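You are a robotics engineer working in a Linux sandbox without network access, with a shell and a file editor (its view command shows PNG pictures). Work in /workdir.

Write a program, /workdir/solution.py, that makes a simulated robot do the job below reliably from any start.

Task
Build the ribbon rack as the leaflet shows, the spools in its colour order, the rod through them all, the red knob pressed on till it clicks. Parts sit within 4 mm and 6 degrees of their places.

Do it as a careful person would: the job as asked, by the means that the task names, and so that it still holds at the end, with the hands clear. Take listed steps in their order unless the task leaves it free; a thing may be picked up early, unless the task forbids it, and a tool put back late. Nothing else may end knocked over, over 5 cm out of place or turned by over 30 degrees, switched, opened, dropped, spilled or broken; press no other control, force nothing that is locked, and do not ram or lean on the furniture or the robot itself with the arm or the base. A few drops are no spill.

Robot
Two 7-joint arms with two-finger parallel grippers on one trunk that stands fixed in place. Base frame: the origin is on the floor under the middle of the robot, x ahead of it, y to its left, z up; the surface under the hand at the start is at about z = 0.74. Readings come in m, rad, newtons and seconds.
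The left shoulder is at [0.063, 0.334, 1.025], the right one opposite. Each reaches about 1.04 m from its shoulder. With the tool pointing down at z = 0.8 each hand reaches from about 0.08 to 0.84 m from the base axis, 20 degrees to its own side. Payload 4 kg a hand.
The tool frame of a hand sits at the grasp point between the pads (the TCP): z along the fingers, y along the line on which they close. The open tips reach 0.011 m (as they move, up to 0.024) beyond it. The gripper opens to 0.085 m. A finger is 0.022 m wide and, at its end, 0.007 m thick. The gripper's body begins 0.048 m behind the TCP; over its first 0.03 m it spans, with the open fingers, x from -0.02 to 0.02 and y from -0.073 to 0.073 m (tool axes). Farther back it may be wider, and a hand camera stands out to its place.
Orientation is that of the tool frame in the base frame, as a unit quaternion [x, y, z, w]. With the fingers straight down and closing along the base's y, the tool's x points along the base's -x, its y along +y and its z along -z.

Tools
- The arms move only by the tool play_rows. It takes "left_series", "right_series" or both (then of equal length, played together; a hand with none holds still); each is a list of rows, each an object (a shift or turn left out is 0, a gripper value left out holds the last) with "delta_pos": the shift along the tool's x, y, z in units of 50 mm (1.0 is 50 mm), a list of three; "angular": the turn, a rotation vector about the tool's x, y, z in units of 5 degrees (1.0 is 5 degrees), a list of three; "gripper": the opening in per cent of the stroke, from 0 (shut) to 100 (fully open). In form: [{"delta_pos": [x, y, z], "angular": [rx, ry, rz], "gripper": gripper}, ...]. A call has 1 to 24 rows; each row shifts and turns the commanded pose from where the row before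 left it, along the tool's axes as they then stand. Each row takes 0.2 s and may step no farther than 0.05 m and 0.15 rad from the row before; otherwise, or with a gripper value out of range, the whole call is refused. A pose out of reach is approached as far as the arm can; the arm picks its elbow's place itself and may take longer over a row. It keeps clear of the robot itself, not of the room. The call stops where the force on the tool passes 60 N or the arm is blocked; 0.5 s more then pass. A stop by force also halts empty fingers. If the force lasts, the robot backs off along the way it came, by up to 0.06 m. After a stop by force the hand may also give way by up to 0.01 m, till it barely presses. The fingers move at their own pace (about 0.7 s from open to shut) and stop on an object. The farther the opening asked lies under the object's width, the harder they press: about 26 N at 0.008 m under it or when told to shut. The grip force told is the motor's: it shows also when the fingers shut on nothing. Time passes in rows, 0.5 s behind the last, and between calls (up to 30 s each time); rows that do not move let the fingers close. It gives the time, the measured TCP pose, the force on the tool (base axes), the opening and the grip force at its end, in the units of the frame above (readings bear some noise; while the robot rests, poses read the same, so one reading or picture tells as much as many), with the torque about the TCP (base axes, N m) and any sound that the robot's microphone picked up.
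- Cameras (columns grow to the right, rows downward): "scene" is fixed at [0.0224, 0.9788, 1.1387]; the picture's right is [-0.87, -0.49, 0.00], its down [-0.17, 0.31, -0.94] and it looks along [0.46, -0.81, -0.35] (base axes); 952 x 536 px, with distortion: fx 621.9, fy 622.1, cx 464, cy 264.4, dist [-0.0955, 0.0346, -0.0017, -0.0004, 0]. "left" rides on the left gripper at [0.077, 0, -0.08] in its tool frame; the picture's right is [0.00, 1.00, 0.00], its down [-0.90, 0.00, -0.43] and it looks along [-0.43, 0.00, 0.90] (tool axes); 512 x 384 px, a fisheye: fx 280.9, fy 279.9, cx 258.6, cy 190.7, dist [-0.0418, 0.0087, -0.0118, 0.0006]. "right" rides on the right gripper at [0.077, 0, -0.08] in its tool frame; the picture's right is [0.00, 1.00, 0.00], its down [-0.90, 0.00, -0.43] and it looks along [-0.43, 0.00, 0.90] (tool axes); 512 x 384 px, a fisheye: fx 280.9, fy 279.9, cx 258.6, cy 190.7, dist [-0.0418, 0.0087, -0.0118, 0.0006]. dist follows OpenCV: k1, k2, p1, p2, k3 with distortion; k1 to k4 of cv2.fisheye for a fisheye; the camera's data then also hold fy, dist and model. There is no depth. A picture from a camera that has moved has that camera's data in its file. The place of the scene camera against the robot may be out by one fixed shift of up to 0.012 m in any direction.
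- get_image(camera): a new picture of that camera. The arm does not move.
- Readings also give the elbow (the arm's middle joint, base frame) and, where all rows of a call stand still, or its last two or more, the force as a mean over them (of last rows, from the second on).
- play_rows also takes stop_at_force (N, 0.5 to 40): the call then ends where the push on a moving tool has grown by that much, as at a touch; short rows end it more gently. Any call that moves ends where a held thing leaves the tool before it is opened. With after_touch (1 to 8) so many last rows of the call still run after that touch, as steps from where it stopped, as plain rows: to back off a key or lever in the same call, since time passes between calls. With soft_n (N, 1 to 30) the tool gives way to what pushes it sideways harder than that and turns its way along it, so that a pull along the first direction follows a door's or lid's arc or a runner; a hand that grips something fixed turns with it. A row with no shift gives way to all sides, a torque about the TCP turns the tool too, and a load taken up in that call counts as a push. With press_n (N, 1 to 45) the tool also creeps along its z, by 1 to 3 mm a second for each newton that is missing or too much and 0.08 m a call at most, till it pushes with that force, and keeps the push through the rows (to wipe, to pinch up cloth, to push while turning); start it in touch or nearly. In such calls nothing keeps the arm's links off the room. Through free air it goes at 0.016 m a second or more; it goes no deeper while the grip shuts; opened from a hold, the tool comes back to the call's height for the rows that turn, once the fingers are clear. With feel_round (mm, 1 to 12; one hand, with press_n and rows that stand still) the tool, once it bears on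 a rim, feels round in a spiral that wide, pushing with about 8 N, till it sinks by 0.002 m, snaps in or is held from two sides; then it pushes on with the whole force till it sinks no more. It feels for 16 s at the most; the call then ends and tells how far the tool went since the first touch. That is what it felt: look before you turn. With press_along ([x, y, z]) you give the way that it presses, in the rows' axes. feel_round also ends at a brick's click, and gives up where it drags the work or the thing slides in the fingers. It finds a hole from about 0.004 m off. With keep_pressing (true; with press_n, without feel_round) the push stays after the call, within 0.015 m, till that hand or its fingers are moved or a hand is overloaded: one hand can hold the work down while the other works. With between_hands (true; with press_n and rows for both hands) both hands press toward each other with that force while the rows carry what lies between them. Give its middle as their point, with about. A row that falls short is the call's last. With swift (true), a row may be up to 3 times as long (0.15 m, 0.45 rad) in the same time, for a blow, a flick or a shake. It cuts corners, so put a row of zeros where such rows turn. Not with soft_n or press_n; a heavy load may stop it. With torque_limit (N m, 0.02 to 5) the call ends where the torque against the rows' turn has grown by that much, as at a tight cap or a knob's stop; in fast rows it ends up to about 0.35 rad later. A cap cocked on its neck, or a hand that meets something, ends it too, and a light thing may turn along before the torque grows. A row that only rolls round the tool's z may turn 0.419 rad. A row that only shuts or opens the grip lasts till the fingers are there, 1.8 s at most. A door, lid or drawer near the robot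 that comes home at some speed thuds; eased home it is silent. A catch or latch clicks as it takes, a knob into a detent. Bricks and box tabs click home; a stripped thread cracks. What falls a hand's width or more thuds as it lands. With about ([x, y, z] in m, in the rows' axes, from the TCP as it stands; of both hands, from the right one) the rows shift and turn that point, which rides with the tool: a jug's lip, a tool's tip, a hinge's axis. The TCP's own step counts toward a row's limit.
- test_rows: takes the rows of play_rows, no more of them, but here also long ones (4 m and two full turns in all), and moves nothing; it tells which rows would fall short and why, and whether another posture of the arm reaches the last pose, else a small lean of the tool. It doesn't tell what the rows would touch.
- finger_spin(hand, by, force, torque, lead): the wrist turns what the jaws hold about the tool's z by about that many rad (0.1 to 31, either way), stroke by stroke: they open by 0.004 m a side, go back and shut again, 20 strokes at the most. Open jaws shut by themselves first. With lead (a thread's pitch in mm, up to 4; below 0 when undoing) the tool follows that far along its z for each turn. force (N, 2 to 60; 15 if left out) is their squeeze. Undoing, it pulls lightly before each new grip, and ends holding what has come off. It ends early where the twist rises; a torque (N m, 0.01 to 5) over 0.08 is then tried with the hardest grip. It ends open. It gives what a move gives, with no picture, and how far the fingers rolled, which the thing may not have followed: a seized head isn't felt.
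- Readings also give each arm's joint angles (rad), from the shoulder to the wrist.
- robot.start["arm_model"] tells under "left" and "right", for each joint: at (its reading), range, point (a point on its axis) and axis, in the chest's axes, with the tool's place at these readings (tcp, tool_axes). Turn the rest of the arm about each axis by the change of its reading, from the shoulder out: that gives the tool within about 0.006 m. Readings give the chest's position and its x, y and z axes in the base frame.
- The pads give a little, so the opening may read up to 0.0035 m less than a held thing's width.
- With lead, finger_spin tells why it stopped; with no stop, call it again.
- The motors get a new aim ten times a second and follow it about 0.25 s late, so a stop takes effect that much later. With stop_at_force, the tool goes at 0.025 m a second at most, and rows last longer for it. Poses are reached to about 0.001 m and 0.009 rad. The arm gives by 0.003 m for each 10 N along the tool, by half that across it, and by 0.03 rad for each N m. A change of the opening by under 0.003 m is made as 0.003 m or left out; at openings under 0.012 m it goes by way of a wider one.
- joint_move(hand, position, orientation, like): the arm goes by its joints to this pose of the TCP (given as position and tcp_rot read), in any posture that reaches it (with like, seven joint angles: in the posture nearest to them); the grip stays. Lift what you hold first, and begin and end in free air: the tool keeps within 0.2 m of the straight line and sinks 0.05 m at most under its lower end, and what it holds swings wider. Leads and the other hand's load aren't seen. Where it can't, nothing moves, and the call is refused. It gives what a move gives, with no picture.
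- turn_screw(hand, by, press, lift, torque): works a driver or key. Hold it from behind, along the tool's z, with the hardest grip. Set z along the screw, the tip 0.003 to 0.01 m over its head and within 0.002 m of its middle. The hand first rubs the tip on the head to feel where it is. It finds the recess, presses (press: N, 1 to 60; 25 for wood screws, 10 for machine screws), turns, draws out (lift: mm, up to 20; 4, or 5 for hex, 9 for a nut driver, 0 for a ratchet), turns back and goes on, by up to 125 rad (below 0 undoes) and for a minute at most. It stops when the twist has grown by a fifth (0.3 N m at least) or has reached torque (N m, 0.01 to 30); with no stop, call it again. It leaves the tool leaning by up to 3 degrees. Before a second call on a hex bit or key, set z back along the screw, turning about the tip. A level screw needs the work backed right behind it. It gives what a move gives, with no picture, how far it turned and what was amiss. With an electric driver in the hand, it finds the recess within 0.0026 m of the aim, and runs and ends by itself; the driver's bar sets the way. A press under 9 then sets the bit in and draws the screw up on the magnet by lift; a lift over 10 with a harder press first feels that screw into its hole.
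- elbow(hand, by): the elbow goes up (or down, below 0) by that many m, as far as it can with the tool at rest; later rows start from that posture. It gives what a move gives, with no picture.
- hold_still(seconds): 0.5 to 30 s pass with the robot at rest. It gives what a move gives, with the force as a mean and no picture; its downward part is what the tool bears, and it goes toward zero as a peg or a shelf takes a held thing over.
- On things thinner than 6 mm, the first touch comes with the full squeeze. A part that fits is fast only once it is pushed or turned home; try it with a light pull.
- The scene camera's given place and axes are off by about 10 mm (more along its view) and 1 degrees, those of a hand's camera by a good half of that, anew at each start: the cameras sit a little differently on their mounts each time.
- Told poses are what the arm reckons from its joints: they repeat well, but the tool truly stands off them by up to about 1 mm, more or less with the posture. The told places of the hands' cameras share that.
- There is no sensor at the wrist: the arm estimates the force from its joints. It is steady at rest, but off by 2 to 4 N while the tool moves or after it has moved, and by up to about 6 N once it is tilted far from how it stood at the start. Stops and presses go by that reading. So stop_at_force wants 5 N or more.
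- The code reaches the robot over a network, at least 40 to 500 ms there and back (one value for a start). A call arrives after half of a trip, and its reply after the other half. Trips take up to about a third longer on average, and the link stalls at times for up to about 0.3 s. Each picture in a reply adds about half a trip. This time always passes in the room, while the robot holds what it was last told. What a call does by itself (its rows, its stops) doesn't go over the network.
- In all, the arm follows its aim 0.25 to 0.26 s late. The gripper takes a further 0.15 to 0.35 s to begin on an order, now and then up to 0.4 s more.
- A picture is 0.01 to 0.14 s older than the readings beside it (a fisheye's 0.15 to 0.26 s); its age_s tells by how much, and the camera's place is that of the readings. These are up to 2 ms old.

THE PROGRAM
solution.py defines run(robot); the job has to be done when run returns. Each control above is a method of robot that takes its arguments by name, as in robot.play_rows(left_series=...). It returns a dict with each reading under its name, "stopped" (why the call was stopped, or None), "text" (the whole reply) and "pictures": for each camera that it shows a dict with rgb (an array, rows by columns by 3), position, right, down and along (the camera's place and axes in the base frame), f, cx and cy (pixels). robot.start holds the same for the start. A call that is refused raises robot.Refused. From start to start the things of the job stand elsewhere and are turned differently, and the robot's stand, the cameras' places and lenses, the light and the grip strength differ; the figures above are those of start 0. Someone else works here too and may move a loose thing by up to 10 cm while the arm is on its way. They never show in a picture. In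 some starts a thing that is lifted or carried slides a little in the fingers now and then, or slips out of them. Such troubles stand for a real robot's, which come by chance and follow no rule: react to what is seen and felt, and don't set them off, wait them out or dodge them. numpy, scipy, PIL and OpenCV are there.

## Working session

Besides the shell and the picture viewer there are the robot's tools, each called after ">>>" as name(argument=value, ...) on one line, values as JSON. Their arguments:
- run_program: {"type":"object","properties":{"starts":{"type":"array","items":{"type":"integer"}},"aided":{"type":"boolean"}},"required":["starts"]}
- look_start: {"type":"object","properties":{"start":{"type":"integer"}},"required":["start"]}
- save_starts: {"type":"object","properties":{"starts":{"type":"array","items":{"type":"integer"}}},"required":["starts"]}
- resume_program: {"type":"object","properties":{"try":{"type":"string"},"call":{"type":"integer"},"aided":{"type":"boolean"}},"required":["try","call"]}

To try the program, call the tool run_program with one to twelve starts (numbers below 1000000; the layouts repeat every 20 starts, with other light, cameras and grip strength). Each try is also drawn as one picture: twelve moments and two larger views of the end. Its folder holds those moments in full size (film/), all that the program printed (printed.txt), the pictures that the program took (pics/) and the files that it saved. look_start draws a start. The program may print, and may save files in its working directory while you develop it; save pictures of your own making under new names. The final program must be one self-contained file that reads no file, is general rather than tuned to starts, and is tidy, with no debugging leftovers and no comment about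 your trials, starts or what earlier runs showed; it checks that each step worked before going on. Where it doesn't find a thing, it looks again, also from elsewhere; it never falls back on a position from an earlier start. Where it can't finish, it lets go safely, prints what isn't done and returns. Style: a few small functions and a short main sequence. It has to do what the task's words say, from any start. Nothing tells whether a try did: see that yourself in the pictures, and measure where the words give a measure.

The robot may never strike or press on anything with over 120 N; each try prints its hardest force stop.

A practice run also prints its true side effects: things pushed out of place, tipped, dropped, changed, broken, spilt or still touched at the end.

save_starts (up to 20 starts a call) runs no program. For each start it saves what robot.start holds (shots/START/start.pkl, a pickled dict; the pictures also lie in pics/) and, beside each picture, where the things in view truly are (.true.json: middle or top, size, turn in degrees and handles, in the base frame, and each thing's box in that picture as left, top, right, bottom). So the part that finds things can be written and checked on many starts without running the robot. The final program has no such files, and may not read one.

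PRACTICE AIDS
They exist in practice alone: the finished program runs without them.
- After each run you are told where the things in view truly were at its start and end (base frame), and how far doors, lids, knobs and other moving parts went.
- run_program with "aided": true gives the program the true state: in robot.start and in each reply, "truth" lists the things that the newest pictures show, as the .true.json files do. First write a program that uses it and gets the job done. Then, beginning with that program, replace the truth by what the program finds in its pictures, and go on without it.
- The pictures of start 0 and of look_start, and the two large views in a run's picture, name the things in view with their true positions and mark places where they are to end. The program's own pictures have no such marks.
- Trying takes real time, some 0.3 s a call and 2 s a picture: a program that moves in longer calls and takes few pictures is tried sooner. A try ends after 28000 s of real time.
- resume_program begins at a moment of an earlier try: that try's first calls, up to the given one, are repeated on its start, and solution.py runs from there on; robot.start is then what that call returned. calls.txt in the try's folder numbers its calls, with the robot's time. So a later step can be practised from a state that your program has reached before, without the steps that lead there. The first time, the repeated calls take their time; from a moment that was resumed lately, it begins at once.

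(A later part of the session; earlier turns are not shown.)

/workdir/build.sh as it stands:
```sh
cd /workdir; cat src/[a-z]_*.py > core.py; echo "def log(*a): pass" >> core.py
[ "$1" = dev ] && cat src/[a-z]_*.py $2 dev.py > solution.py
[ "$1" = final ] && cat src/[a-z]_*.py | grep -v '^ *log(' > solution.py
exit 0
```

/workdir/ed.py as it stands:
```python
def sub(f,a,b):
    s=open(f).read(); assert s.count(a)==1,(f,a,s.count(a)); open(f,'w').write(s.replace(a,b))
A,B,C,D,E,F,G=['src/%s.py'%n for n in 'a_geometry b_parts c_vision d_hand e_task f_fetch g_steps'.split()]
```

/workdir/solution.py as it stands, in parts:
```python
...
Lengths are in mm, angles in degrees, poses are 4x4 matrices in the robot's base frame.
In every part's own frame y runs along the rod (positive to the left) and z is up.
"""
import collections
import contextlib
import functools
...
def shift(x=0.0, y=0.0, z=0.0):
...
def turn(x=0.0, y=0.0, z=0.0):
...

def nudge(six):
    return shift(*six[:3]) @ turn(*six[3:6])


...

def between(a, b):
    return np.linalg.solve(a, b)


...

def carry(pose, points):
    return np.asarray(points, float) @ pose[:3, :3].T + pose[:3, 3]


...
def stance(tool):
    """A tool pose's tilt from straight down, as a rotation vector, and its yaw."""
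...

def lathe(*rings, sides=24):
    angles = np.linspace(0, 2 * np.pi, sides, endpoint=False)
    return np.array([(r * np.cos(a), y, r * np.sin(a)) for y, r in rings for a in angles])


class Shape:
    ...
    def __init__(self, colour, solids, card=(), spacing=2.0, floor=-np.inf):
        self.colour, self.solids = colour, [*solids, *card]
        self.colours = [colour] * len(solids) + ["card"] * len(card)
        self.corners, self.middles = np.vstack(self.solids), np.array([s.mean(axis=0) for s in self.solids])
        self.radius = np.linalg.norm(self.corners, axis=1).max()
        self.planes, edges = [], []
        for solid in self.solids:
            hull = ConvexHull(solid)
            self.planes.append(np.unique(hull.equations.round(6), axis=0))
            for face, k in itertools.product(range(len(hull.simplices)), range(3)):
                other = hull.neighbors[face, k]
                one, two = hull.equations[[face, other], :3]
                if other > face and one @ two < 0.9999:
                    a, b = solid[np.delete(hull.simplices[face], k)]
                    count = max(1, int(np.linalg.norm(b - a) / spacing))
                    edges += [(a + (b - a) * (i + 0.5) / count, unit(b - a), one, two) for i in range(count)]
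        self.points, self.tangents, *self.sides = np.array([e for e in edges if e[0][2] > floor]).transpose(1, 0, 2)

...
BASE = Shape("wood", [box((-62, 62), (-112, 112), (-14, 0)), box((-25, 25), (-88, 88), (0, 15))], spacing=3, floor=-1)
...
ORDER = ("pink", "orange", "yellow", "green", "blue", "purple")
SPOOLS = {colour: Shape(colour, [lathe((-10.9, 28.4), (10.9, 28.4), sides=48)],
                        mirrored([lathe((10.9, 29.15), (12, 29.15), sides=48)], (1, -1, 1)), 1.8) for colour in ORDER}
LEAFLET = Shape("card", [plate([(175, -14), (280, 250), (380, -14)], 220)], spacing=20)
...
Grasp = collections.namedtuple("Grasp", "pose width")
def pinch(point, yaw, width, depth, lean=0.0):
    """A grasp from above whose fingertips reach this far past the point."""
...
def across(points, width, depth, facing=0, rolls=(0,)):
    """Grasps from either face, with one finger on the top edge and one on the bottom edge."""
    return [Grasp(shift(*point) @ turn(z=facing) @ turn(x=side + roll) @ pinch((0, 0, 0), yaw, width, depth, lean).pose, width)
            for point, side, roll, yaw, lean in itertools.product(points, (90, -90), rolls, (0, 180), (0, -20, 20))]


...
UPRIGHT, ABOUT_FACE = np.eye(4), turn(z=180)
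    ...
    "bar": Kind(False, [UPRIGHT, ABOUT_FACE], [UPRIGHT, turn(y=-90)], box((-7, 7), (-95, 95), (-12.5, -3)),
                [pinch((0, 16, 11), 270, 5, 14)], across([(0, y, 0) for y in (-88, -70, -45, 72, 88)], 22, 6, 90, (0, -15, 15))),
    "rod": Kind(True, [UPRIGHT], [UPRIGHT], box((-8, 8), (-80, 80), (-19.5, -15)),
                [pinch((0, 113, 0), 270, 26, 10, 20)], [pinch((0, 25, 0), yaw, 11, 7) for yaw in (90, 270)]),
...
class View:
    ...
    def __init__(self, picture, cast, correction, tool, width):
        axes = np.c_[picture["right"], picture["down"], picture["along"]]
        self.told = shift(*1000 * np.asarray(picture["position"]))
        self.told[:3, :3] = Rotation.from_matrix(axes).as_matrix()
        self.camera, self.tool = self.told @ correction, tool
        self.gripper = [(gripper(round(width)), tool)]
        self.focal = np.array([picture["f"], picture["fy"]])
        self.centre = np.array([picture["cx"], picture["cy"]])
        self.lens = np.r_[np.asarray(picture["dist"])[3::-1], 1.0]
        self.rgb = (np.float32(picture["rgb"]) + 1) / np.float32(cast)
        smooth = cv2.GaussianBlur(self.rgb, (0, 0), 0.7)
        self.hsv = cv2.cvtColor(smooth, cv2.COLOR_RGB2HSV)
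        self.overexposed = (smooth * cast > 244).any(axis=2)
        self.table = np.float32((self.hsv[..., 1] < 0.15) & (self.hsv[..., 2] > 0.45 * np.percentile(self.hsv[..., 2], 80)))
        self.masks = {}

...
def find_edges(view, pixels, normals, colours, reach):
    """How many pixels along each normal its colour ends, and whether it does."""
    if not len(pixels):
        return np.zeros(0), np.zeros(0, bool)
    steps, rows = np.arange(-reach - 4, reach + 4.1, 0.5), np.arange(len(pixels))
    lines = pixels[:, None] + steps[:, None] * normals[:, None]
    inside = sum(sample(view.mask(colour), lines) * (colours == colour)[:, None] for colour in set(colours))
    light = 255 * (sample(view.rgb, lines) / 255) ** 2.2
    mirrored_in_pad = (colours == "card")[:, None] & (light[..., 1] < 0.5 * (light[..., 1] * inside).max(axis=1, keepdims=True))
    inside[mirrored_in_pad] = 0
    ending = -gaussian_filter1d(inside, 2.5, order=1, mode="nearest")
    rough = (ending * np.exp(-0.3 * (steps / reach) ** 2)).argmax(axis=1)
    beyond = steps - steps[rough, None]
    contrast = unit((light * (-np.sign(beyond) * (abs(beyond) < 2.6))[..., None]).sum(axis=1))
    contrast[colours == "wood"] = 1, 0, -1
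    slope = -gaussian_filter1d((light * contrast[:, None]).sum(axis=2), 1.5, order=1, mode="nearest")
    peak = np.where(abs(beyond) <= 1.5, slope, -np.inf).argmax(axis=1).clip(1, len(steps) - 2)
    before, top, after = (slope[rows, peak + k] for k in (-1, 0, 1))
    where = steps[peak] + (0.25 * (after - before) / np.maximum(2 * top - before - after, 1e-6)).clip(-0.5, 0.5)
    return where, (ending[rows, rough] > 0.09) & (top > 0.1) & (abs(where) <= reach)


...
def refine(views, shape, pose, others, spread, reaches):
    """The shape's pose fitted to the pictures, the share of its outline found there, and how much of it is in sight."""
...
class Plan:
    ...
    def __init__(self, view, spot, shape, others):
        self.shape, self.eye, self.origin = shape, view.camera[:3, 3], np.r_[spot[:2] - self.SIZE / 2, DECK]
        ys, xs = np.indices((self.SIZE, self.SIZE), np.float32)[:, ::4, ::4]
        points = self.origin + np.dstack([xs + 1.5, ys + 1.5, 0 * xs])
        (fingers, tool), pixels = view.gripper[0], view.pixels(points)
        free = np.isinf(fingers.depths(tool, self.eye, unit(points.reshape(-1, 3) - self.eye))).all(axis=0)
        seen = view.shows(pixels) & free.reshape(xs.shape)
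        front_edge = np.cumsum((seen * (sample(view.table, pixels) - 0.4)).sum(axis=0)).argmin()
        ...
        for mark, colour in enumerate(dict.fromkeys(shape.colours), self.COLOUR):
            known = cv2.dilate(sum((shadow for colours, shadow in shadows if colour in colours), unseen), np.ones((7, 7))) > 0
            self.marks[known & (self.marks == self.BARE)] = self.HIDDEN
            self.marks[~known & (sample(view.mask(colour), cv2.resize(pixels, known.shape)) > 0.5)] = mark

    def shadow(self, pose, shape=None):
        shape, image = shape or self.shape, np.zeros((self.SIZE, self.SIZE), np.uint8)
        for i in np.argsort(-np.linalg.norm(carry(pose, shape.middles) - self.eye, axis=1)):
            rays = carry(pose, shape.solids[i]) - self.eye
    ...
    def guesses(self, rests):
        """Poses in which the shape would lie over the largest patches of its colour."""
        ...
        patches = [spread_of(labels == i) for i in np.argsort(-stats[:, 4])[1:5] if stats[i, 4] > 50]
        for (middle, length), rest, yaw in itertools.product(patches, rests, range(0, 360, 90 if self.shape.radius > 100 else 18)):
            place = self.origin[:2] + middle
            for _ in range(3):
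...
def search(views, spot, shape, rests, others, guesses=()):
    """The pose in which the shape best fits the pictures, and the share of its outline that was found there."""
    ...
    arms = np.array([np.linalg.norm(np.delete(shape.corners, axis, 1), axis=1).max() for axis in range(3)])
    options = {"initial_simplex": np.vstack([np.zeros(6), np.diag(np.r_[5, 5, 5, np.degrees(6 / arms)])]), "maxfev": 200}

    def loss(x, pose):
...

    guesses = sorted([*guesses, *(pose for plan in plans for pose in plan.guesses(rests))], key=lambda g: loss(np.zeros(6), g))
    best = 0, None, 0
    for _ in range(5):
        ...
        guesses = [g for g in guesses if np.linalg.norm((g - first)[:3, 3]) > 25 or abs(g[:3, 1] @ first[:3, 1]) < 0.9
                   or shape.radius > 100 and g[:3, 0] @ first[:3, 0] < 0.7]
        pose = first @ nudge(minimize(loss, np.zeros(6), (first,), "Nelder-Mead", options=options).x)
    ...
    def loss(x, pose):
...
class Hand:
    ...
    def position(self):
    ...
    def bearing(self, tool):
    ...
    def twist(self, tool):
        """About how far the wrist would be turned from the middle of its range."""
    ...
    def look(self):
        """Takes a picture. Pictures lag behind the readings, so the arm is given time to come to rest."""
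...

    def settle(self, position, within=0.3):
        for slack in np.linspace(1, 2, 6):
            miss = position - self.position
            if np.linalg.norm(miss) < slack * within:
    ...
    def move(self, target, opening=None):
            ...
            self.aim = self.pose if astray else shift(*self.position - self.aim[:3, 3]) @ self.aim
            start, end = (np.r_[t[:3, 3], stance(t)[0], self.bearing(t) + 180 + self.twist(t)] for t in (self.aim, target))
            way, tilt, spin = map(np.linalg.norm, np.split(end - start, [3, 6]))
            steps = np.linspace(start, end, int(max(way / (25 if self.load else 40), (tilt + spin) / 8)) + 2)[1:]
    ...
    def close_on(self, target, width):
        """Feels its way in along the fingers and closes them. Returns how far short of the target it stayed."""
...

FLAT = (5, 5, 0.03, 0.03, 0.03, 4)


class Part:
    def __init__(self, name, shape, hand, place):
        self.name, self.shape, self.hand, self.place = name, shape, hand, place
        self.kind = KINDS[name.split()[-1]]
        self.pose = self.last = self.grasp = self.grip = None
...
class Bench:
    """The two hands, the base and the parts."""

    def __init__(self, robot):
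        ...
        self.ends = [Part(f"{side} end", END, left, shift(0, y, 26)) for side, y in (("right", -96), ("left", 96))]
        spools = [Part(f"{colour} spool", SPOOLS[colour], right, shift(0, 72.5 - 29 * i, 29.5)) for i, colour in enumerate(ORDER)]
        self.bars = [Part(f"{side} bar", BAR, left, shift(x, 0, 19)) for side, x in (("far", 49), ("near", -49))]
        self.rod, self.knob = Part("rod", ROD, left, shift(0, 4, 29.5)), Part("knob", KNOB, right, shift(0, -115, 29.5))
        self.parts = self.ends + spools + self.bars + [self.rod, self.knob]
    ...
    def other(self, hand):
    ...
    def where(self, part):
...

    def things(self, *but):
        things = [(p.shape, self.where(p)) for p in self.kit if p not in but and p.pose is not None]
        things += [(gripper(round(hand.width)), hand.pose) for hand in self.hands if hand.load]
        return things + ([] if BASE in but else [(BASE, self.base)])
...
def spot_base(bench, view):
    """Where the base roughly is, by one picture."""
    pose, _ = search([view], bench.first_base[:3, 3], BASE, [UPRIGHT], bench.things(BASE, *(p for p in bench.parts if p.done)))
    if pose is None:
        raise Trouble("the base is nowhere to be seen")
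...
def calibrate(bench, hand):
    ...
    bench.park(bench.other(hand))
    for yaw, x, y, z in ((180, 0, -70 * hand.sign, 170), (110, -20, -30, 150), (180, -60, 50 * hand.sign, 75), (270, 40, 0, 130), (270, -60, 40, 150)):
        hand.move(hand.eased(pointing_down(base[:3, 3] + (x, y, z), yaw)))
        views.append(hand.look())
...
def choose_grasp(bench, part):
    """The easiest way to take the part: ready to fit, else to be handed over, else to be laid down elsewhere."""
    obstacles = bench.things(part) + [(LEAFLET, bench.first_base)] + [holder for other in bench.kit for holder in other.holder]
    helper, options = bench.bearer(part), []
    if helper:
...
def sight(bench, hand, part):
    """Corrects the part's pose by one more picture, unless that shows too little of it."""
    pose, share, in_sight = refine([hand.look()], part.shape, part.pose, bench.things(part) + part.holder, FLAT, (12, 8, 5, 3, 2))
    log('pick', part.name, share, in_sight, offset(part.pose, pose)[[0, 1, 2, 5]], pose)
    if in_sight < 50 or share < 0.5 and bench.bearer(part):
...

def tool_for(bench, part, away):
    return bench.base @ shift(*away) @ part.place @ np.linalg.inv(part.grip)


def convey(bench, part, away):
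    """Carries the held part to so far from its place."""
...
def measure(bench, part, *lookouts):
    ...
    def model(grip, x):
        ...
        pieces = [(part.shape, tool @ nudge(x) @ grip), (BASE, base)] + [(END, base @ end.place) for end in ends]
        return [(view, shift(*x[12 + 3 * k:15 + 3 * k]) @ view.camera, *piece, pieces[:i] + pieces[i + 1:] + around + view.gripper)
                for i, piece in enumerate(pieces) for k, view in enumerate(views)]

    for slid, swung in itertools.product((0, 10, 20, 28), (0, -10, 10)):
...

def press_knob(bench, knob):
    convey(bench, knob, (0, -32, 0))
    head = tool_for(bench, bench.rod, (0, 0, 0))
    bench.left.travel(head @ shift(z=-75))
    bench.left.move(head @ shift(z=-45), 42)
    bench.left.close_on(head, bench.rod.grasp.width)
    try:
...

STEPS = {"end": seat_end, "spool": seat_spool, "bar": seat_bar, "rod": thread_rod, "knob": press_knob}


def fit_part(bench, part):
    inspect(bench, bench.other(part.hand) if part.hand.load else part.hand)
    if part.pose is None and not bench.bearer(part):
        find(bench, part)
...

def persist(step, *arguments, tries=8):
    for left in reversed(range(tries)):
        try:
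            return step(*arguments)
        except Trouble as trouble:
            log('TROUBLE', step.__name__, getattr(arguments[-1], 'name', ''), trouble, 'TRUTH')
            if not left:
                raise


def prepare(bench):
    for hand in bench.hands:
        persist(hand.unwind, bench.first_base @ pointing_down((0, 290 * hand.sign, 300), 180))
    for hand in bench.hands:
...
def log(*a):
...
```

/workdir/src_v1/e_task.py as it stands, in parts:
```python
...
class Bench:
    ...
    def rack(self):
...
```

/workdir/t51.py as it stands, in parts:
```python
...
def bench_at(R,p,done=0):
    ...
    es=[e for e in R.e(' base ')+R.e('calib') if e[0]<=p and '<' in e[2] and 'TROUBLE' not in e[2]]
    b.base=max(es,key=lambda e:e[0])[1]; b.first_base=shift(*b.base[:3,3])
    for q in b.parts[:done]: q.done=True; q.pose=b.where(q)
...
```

```bash
cd /workdir && rm -rf src_pre_tidy && cp -r src src_pre_tidy && cat > e5.py <<'EOF'
from ed import *
sub(A, '''In every part's own frame y runs along the rod (positive to the left) and z is up.
"""''', '''In every part's own frame y runs along the rod (positive to the left) and z is up.
Parts are found by laying models of them on the outlines in the hand cameras' pictures.
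A step that goes wrong raises Trouble, and is begun anew from a fresh look at the rack.
"""''')
sub(A, '''def nudge(six):
''', '''def nudge(six):
    """The pose that a shift and a rotation vector stand for."""
''')
sub(A, '''def between(a, b):
''', '''def between(a, b):
    """Pose b in the axes of pose a."""
''')
sub(A, '''def carry(pose, points):
''', '''def carry(pose, points):
    """Where points that ride with this pose lie."""
''')
sub(A, '''def lathe(*rings, sides=24):
''', '''def lathe(*rings, sides=24):
    """The corners of a round solid, from (y, radius) pairs."""
''')
sub(B, '''    return [Grasp(shift(*point) @ turn(z=facing) @ turn(x=side + roll) @ pinch((0, 0, 0), yaw, width, depth, lean).pose, width)
            for point, side, roll, yaw, lean in itertools.product(points, (90, -90), rolls, (0, 180), (0, -20, 20))]
''', '''    faces = [shift(*point) @ turn(z=facing) @ turn(x=side + roll)
             for point, side, roll in itertools.product(points, (90, -90), rolls)]
    return [Grasp(face @ pinch((0, 0, 0), yaw, width, depth, lean).pose, width)
            for face, yaw, lean in itertools.product(faces, (0, 180), (0, -20, 20))]
''')
sub(B, '''                [pinch((0, 16, 11), 270, 5, 14)], across(''', '''                [pinch((0, 16, 11), 270, 5, 14)],
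                across(''')
sub(C, '''        self.table = np.float32((self.hsv[..., 1] < 0.15) & (self.hsv[..., 2] > 0.45 * np.percentile(self.hsv[..., 2], 80)))
''', '''        saturation, value = self.hsv[..., 1], self.hsv[..., 2]
        self.table = np.float32((saturation < 0.15) & (value > 0.45 * np.percentile(value, 80)))
''')
sub(C, '''    mirrored_in_pad = (colours == "card")[:, None] & (light[..., 1] < 0.5 * (light[..., 1] * inside).max(axis=1, keepdims=True))
    inside[mirrored_in_pad] = 0
''', '''    reflection = light[..., 1] < 0.5 * (light[..., 1] * inside).max(axis=1, keepdims=True)
    inside[(colours == "card")[:, None] & reflection] = 0
''')
sub(C, '''            known = cv2.dilate(sum((shadow for colours, shadow in shadows if colour in colours), unseen), np.ones((7, 7))) > 0
''', '''            alike = [shadow for colours, shadow in shadows if colour in colours]
            known = cv2.dilate(sum(alike, unseen), np.ones((7, 7))) > 0
''')
sub(C, '''    def shadow(self, pose, shape=None):
''', '''    def shadow(self, pose, shape=None):
        """The marks that a shape at this pose would leave."""
''')
sub(C, '''        for (middle, length), rest, yaw in itertools.product(patches, rests, range(0, 360, 90 if self.shape.radius > 100 else 18)):
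''', '''        yaws = range(0, 360, 90 if self.shape.long else 18)
        for (middle, length), rest, yaw in itertools.product(patches, rests, yaws):
''')
sub(A, '''        self.radius = np.linalg.norm(self.corners, axis=1).max()
''', '''        self.radius = np.linalg.norm(self.corners, axis=1).max()
        self.long = self.radius > 100
''')
sub(C, '''    options = {"initial_simplex": np.vstack([np.zeros(6), np.diag(np.r_[5, 5, 5, np.degrees(6 / arms)])]), "maxfev": 200}
''', '''    options = {"initial_simplex": np.eye(7, 6, -1) * np.r_[5, 5, 5, np.degrees(6 / arms)], "maxfev": 200}
''')
sub(C, '''    guesses = sorted([*guesses, *(pose for plan in plans for pose in plan.guesses(rests))], key=lambda g: loss(np.zeros(6), g))
''', '''    guesses = [*guesses, *(pose for plan in plans for pose in plan.guesses(rests))]
    guesses.sort(key=functools.partial(loss, np.zeros(6)))
''')
sub(C, 'or shape.radius > 100 and g', 'or shape.long and g')
sub(D, '''            start, end = (np.r_[t[:3, 3], stance(t)[0], self.bearing(t) + 180 + self.twist(t)] for t in (self.aim, target))
''', '''            start, end = (np.r_[tool[:3, 3], stance(tool)[0], self.bearing(tool) + 180 + self.twist(tool)]
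                          for tool in (self.aim, target))
''')
sub(D, '''    def settle(self, position, within=0.3):
''', '''    def settle(self, position, within=0.3):
        """Shifts the tool till it reads this position."""
''')
sub(E, '''        spools = [Part(f"{colour} spool", SPOOLS[colour], right, shift(0, 72.5 - 29 * i, 29.5)) for i, colour in enumerate(ORDER)]
''', '''        spools = [Part(f"{colour} spool", SPOOLS[colour], right, shift(0, 72.5 - 29 * i, 29.5))
                  for i, colour in enumerate(ORDER)]
''')
sub(E, '''    pose, _ = search([view], bench.first_base[:3, 3], BASE, [UPRIGHT], bench.things(BASE, *(p for p in bench.parts if p.done)))
''', '''    fitted = [part for part in bench.parts if part.done]
    pose, _ = search([view], bench.first_base[:3, 3], BASE, [UPRIGHT], bench.things(BASE, *fitted))
''')
sub(E, '''(180, -60, 50 * hand.sign, 75), (270, 40, 0, 130), (270, -60, 40, 150)):''', '''(180, -60, 50 * hand.sign, 75),
                         (270, 40, 0, 130), (270, -60, 40, 150)):''')
sub(E, '''FLAT = (5, 5, 0.03, 0.03, 0.03, 4)
''', '''# The spread of a pose that can only shift and turn on the table.
FLAT = (5, 5, 0.03, 0.03, 0.03, 4)
''')
sub(E, '''class Part:
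''', '''class Part:
    """A part of the kit: the hand that fits it, its place on the base, and what is known of it."""

''')
sub(E, '''    """The two hands, the base and the parts."""''', '''    """The two hands, the base and the parts. Searches are aimed at the middle of the work area."""''')
sub(E, '''    def things(self, *but):
''', '''    def things(self, *but):
        """The shapes and poses of all that is known to be about, but for these."""
''')
sub(F, '''    obstacles = bench.things(part) + [(LEAFLET, bench.first_base)] + [holder for other in bench.kit for holder in other.holder]
''', '''    holders = [holder for other in bench.kit for holder in other.holder]
    obstacles = bench.things(part) + [(LEAFLET, bench.first_base)] + holders
''')
sub(F, '''    pose, share, in_sight = refine([hand.look()], part.shape, part.pose, bench.things(part) + part.holder, FLAT, (12, 8, 5, 3, 2))
''', '''    around = bench.things(part) + part.holder
    pose, share, in_sight = refine([hand.look()], part.shape, part.pose, around, FLAT, (12, 8, 5, 3, 2))
''')
sub(G, '''        return [(view, shift(*x[12 + 3 * k:15 + 3 * k]) @ view.camera, *piece, pieces[:i] + pieces[i + 1:] + around + view.gripper)
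                for i, piece in enumerate(pieces) for k, view in enumerate(views)]
''', '''        return [(view, shift(*error) @ view.camera, *piece, pieces[:i] + pieces[i + 1:] + around + view.gripper)
                for i, piece in enumerate(pieces) for view, error in zip(views, x[12:].reshape(-1, 3))]
''')
sub(G, '''def tool_for(bench, part, away):
''', '''def tool_for(bench, part, away):
    """The tool pose that puts the held part so far from its place."""
''')
sub(G, '''def press_knob(bench, knob):
    convey(bench, knob, (0, -32, 0))
    head = tool_for(bench, bench.rod, (0, 0, 0))
''', '''def press_knob(bench, knob):
    """Holds the rod by its head while the knob goes on."""
    convey(bench, knob, (0, -32, 0))
    hold = bench.rod.kind.holds[0]
    head = bench.where(bench.rod) @ hold.pose
''')
sub(G, 'bench.left.close_on(head, bench.rod.grasp.width)', 'bench.left.close_on(head, hold.width)')
sub(G, '''def fit_part(bench, part):
''', '''def fit_part(bench, part):
    """Looks the rack over, fetches and fits the part if it is still the next one, and looks again."""
''')
sub(G, '''def persist(step, *arguments, tries=8):
    for left in reversed(range(tries)):
        try:
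            return step(*arguments)
        except Trouble as trouble:
            log('TROUBLE', step.__name__, getattr(arguments[-1], 'name', ''), trouble, 'TRUTH')
            if not left:
                raise
''', '''def persist(step, *arguments, tries=8):
    for tries_left in reversed(range(tries)):
        try:
            return step(*arguments)
        except Trouble:
            log('TROUBLE', step.__name__, getattr(arguments[-1], 'name', ''), __import__('sys').exc_info()[1], 'TRUTH')
            if not tries_left:
                raise
''')
sub(G, '''def prepare(bench):
''', '''def prepare(bench):
    """Finds the base with both cameras. Each part will be sought first on the side of the hand that fits it."""
''')
sub(G, '''STEPS = {''', '''# ---------------------------------------------------------------- the job

STEPS = {''')
EOF
python e5.py && sed -i 's/first_base/middle/g' src/*.py t51.py && sh build.sh final && python -c "import solution" && awk 'length>120' solution.py; grep -n "log(" solution.py; wc -l solution.py
cat > lint.py <<'EOF'
import ast,sys
src=open('solution.py').read(); T=ast.parse(src)
loads={n.id for n in ast.walk(T) if isinstance(n,ast.Name) and isinstance(n.ctx,ast.Load)}|{n.attr for n in ast.walk(T) if isinstance(n,ast.Attribute) and isinstance(n.ctx,ast.Load)}
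for n in ast.walk(T):
    if isinstance(n,(ast.FunctionDef,ast.ClassDef)) and n.name not in loads and n.name not in('run','__init__'): print('unused def',n.name)
    if isinstance(n,(ast.Import,ast.ImportFrom)):
        for a in n.names:
            if (a.asname or a.name) not in loads: print('unused import',a.name)
    if isinstance(n,ast.Attribute) and isinstance(n.ctx,ast.Store) and n.attr not in loads: print('unused attr',n.attr)
    if isinstance(n,ast.Name) and isinstance(n.ctx,ast.Store) and n.id not in loads and n.id!='_': print('unused name',n.id)
    if isinstance(n,ast.FunctionDef):
        st={x.id for x in ast.walk(n) if isinstance(x,ast.Name) and isinstance(x.ctx,ast.Store)}|{a.arg for a in n.args.args}
        ld={x.id for x in ast.walk(n) if isinstance(x,ast.Name) and isinstance(x.ctx,ast.Load)}
        for v in st-ld-{'_','self'}: print('unused local',n.name,v)
import builtins,symtable
G=symtable.symtable(src,'s','exec'); known={s.get_name() for s in G.get_symbols() if s.is_assigned() or s.is_imported()}|set(dir(builtins))
def walk(t):
    for s in t.get_symbols():
        if s.is_global() and s.get_name() not in known: print('undefined',t.get_name(),s.get_name())
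    for c in t.get_children(): walk(c)
walk(G)
EOF
python lint.py
```

```text
1322 solution.py
```

```bash
cd /workdir && cp solution.py final_032.py && rm -rf src_032 && cp -r src src_032
```

```text
(no output)
```

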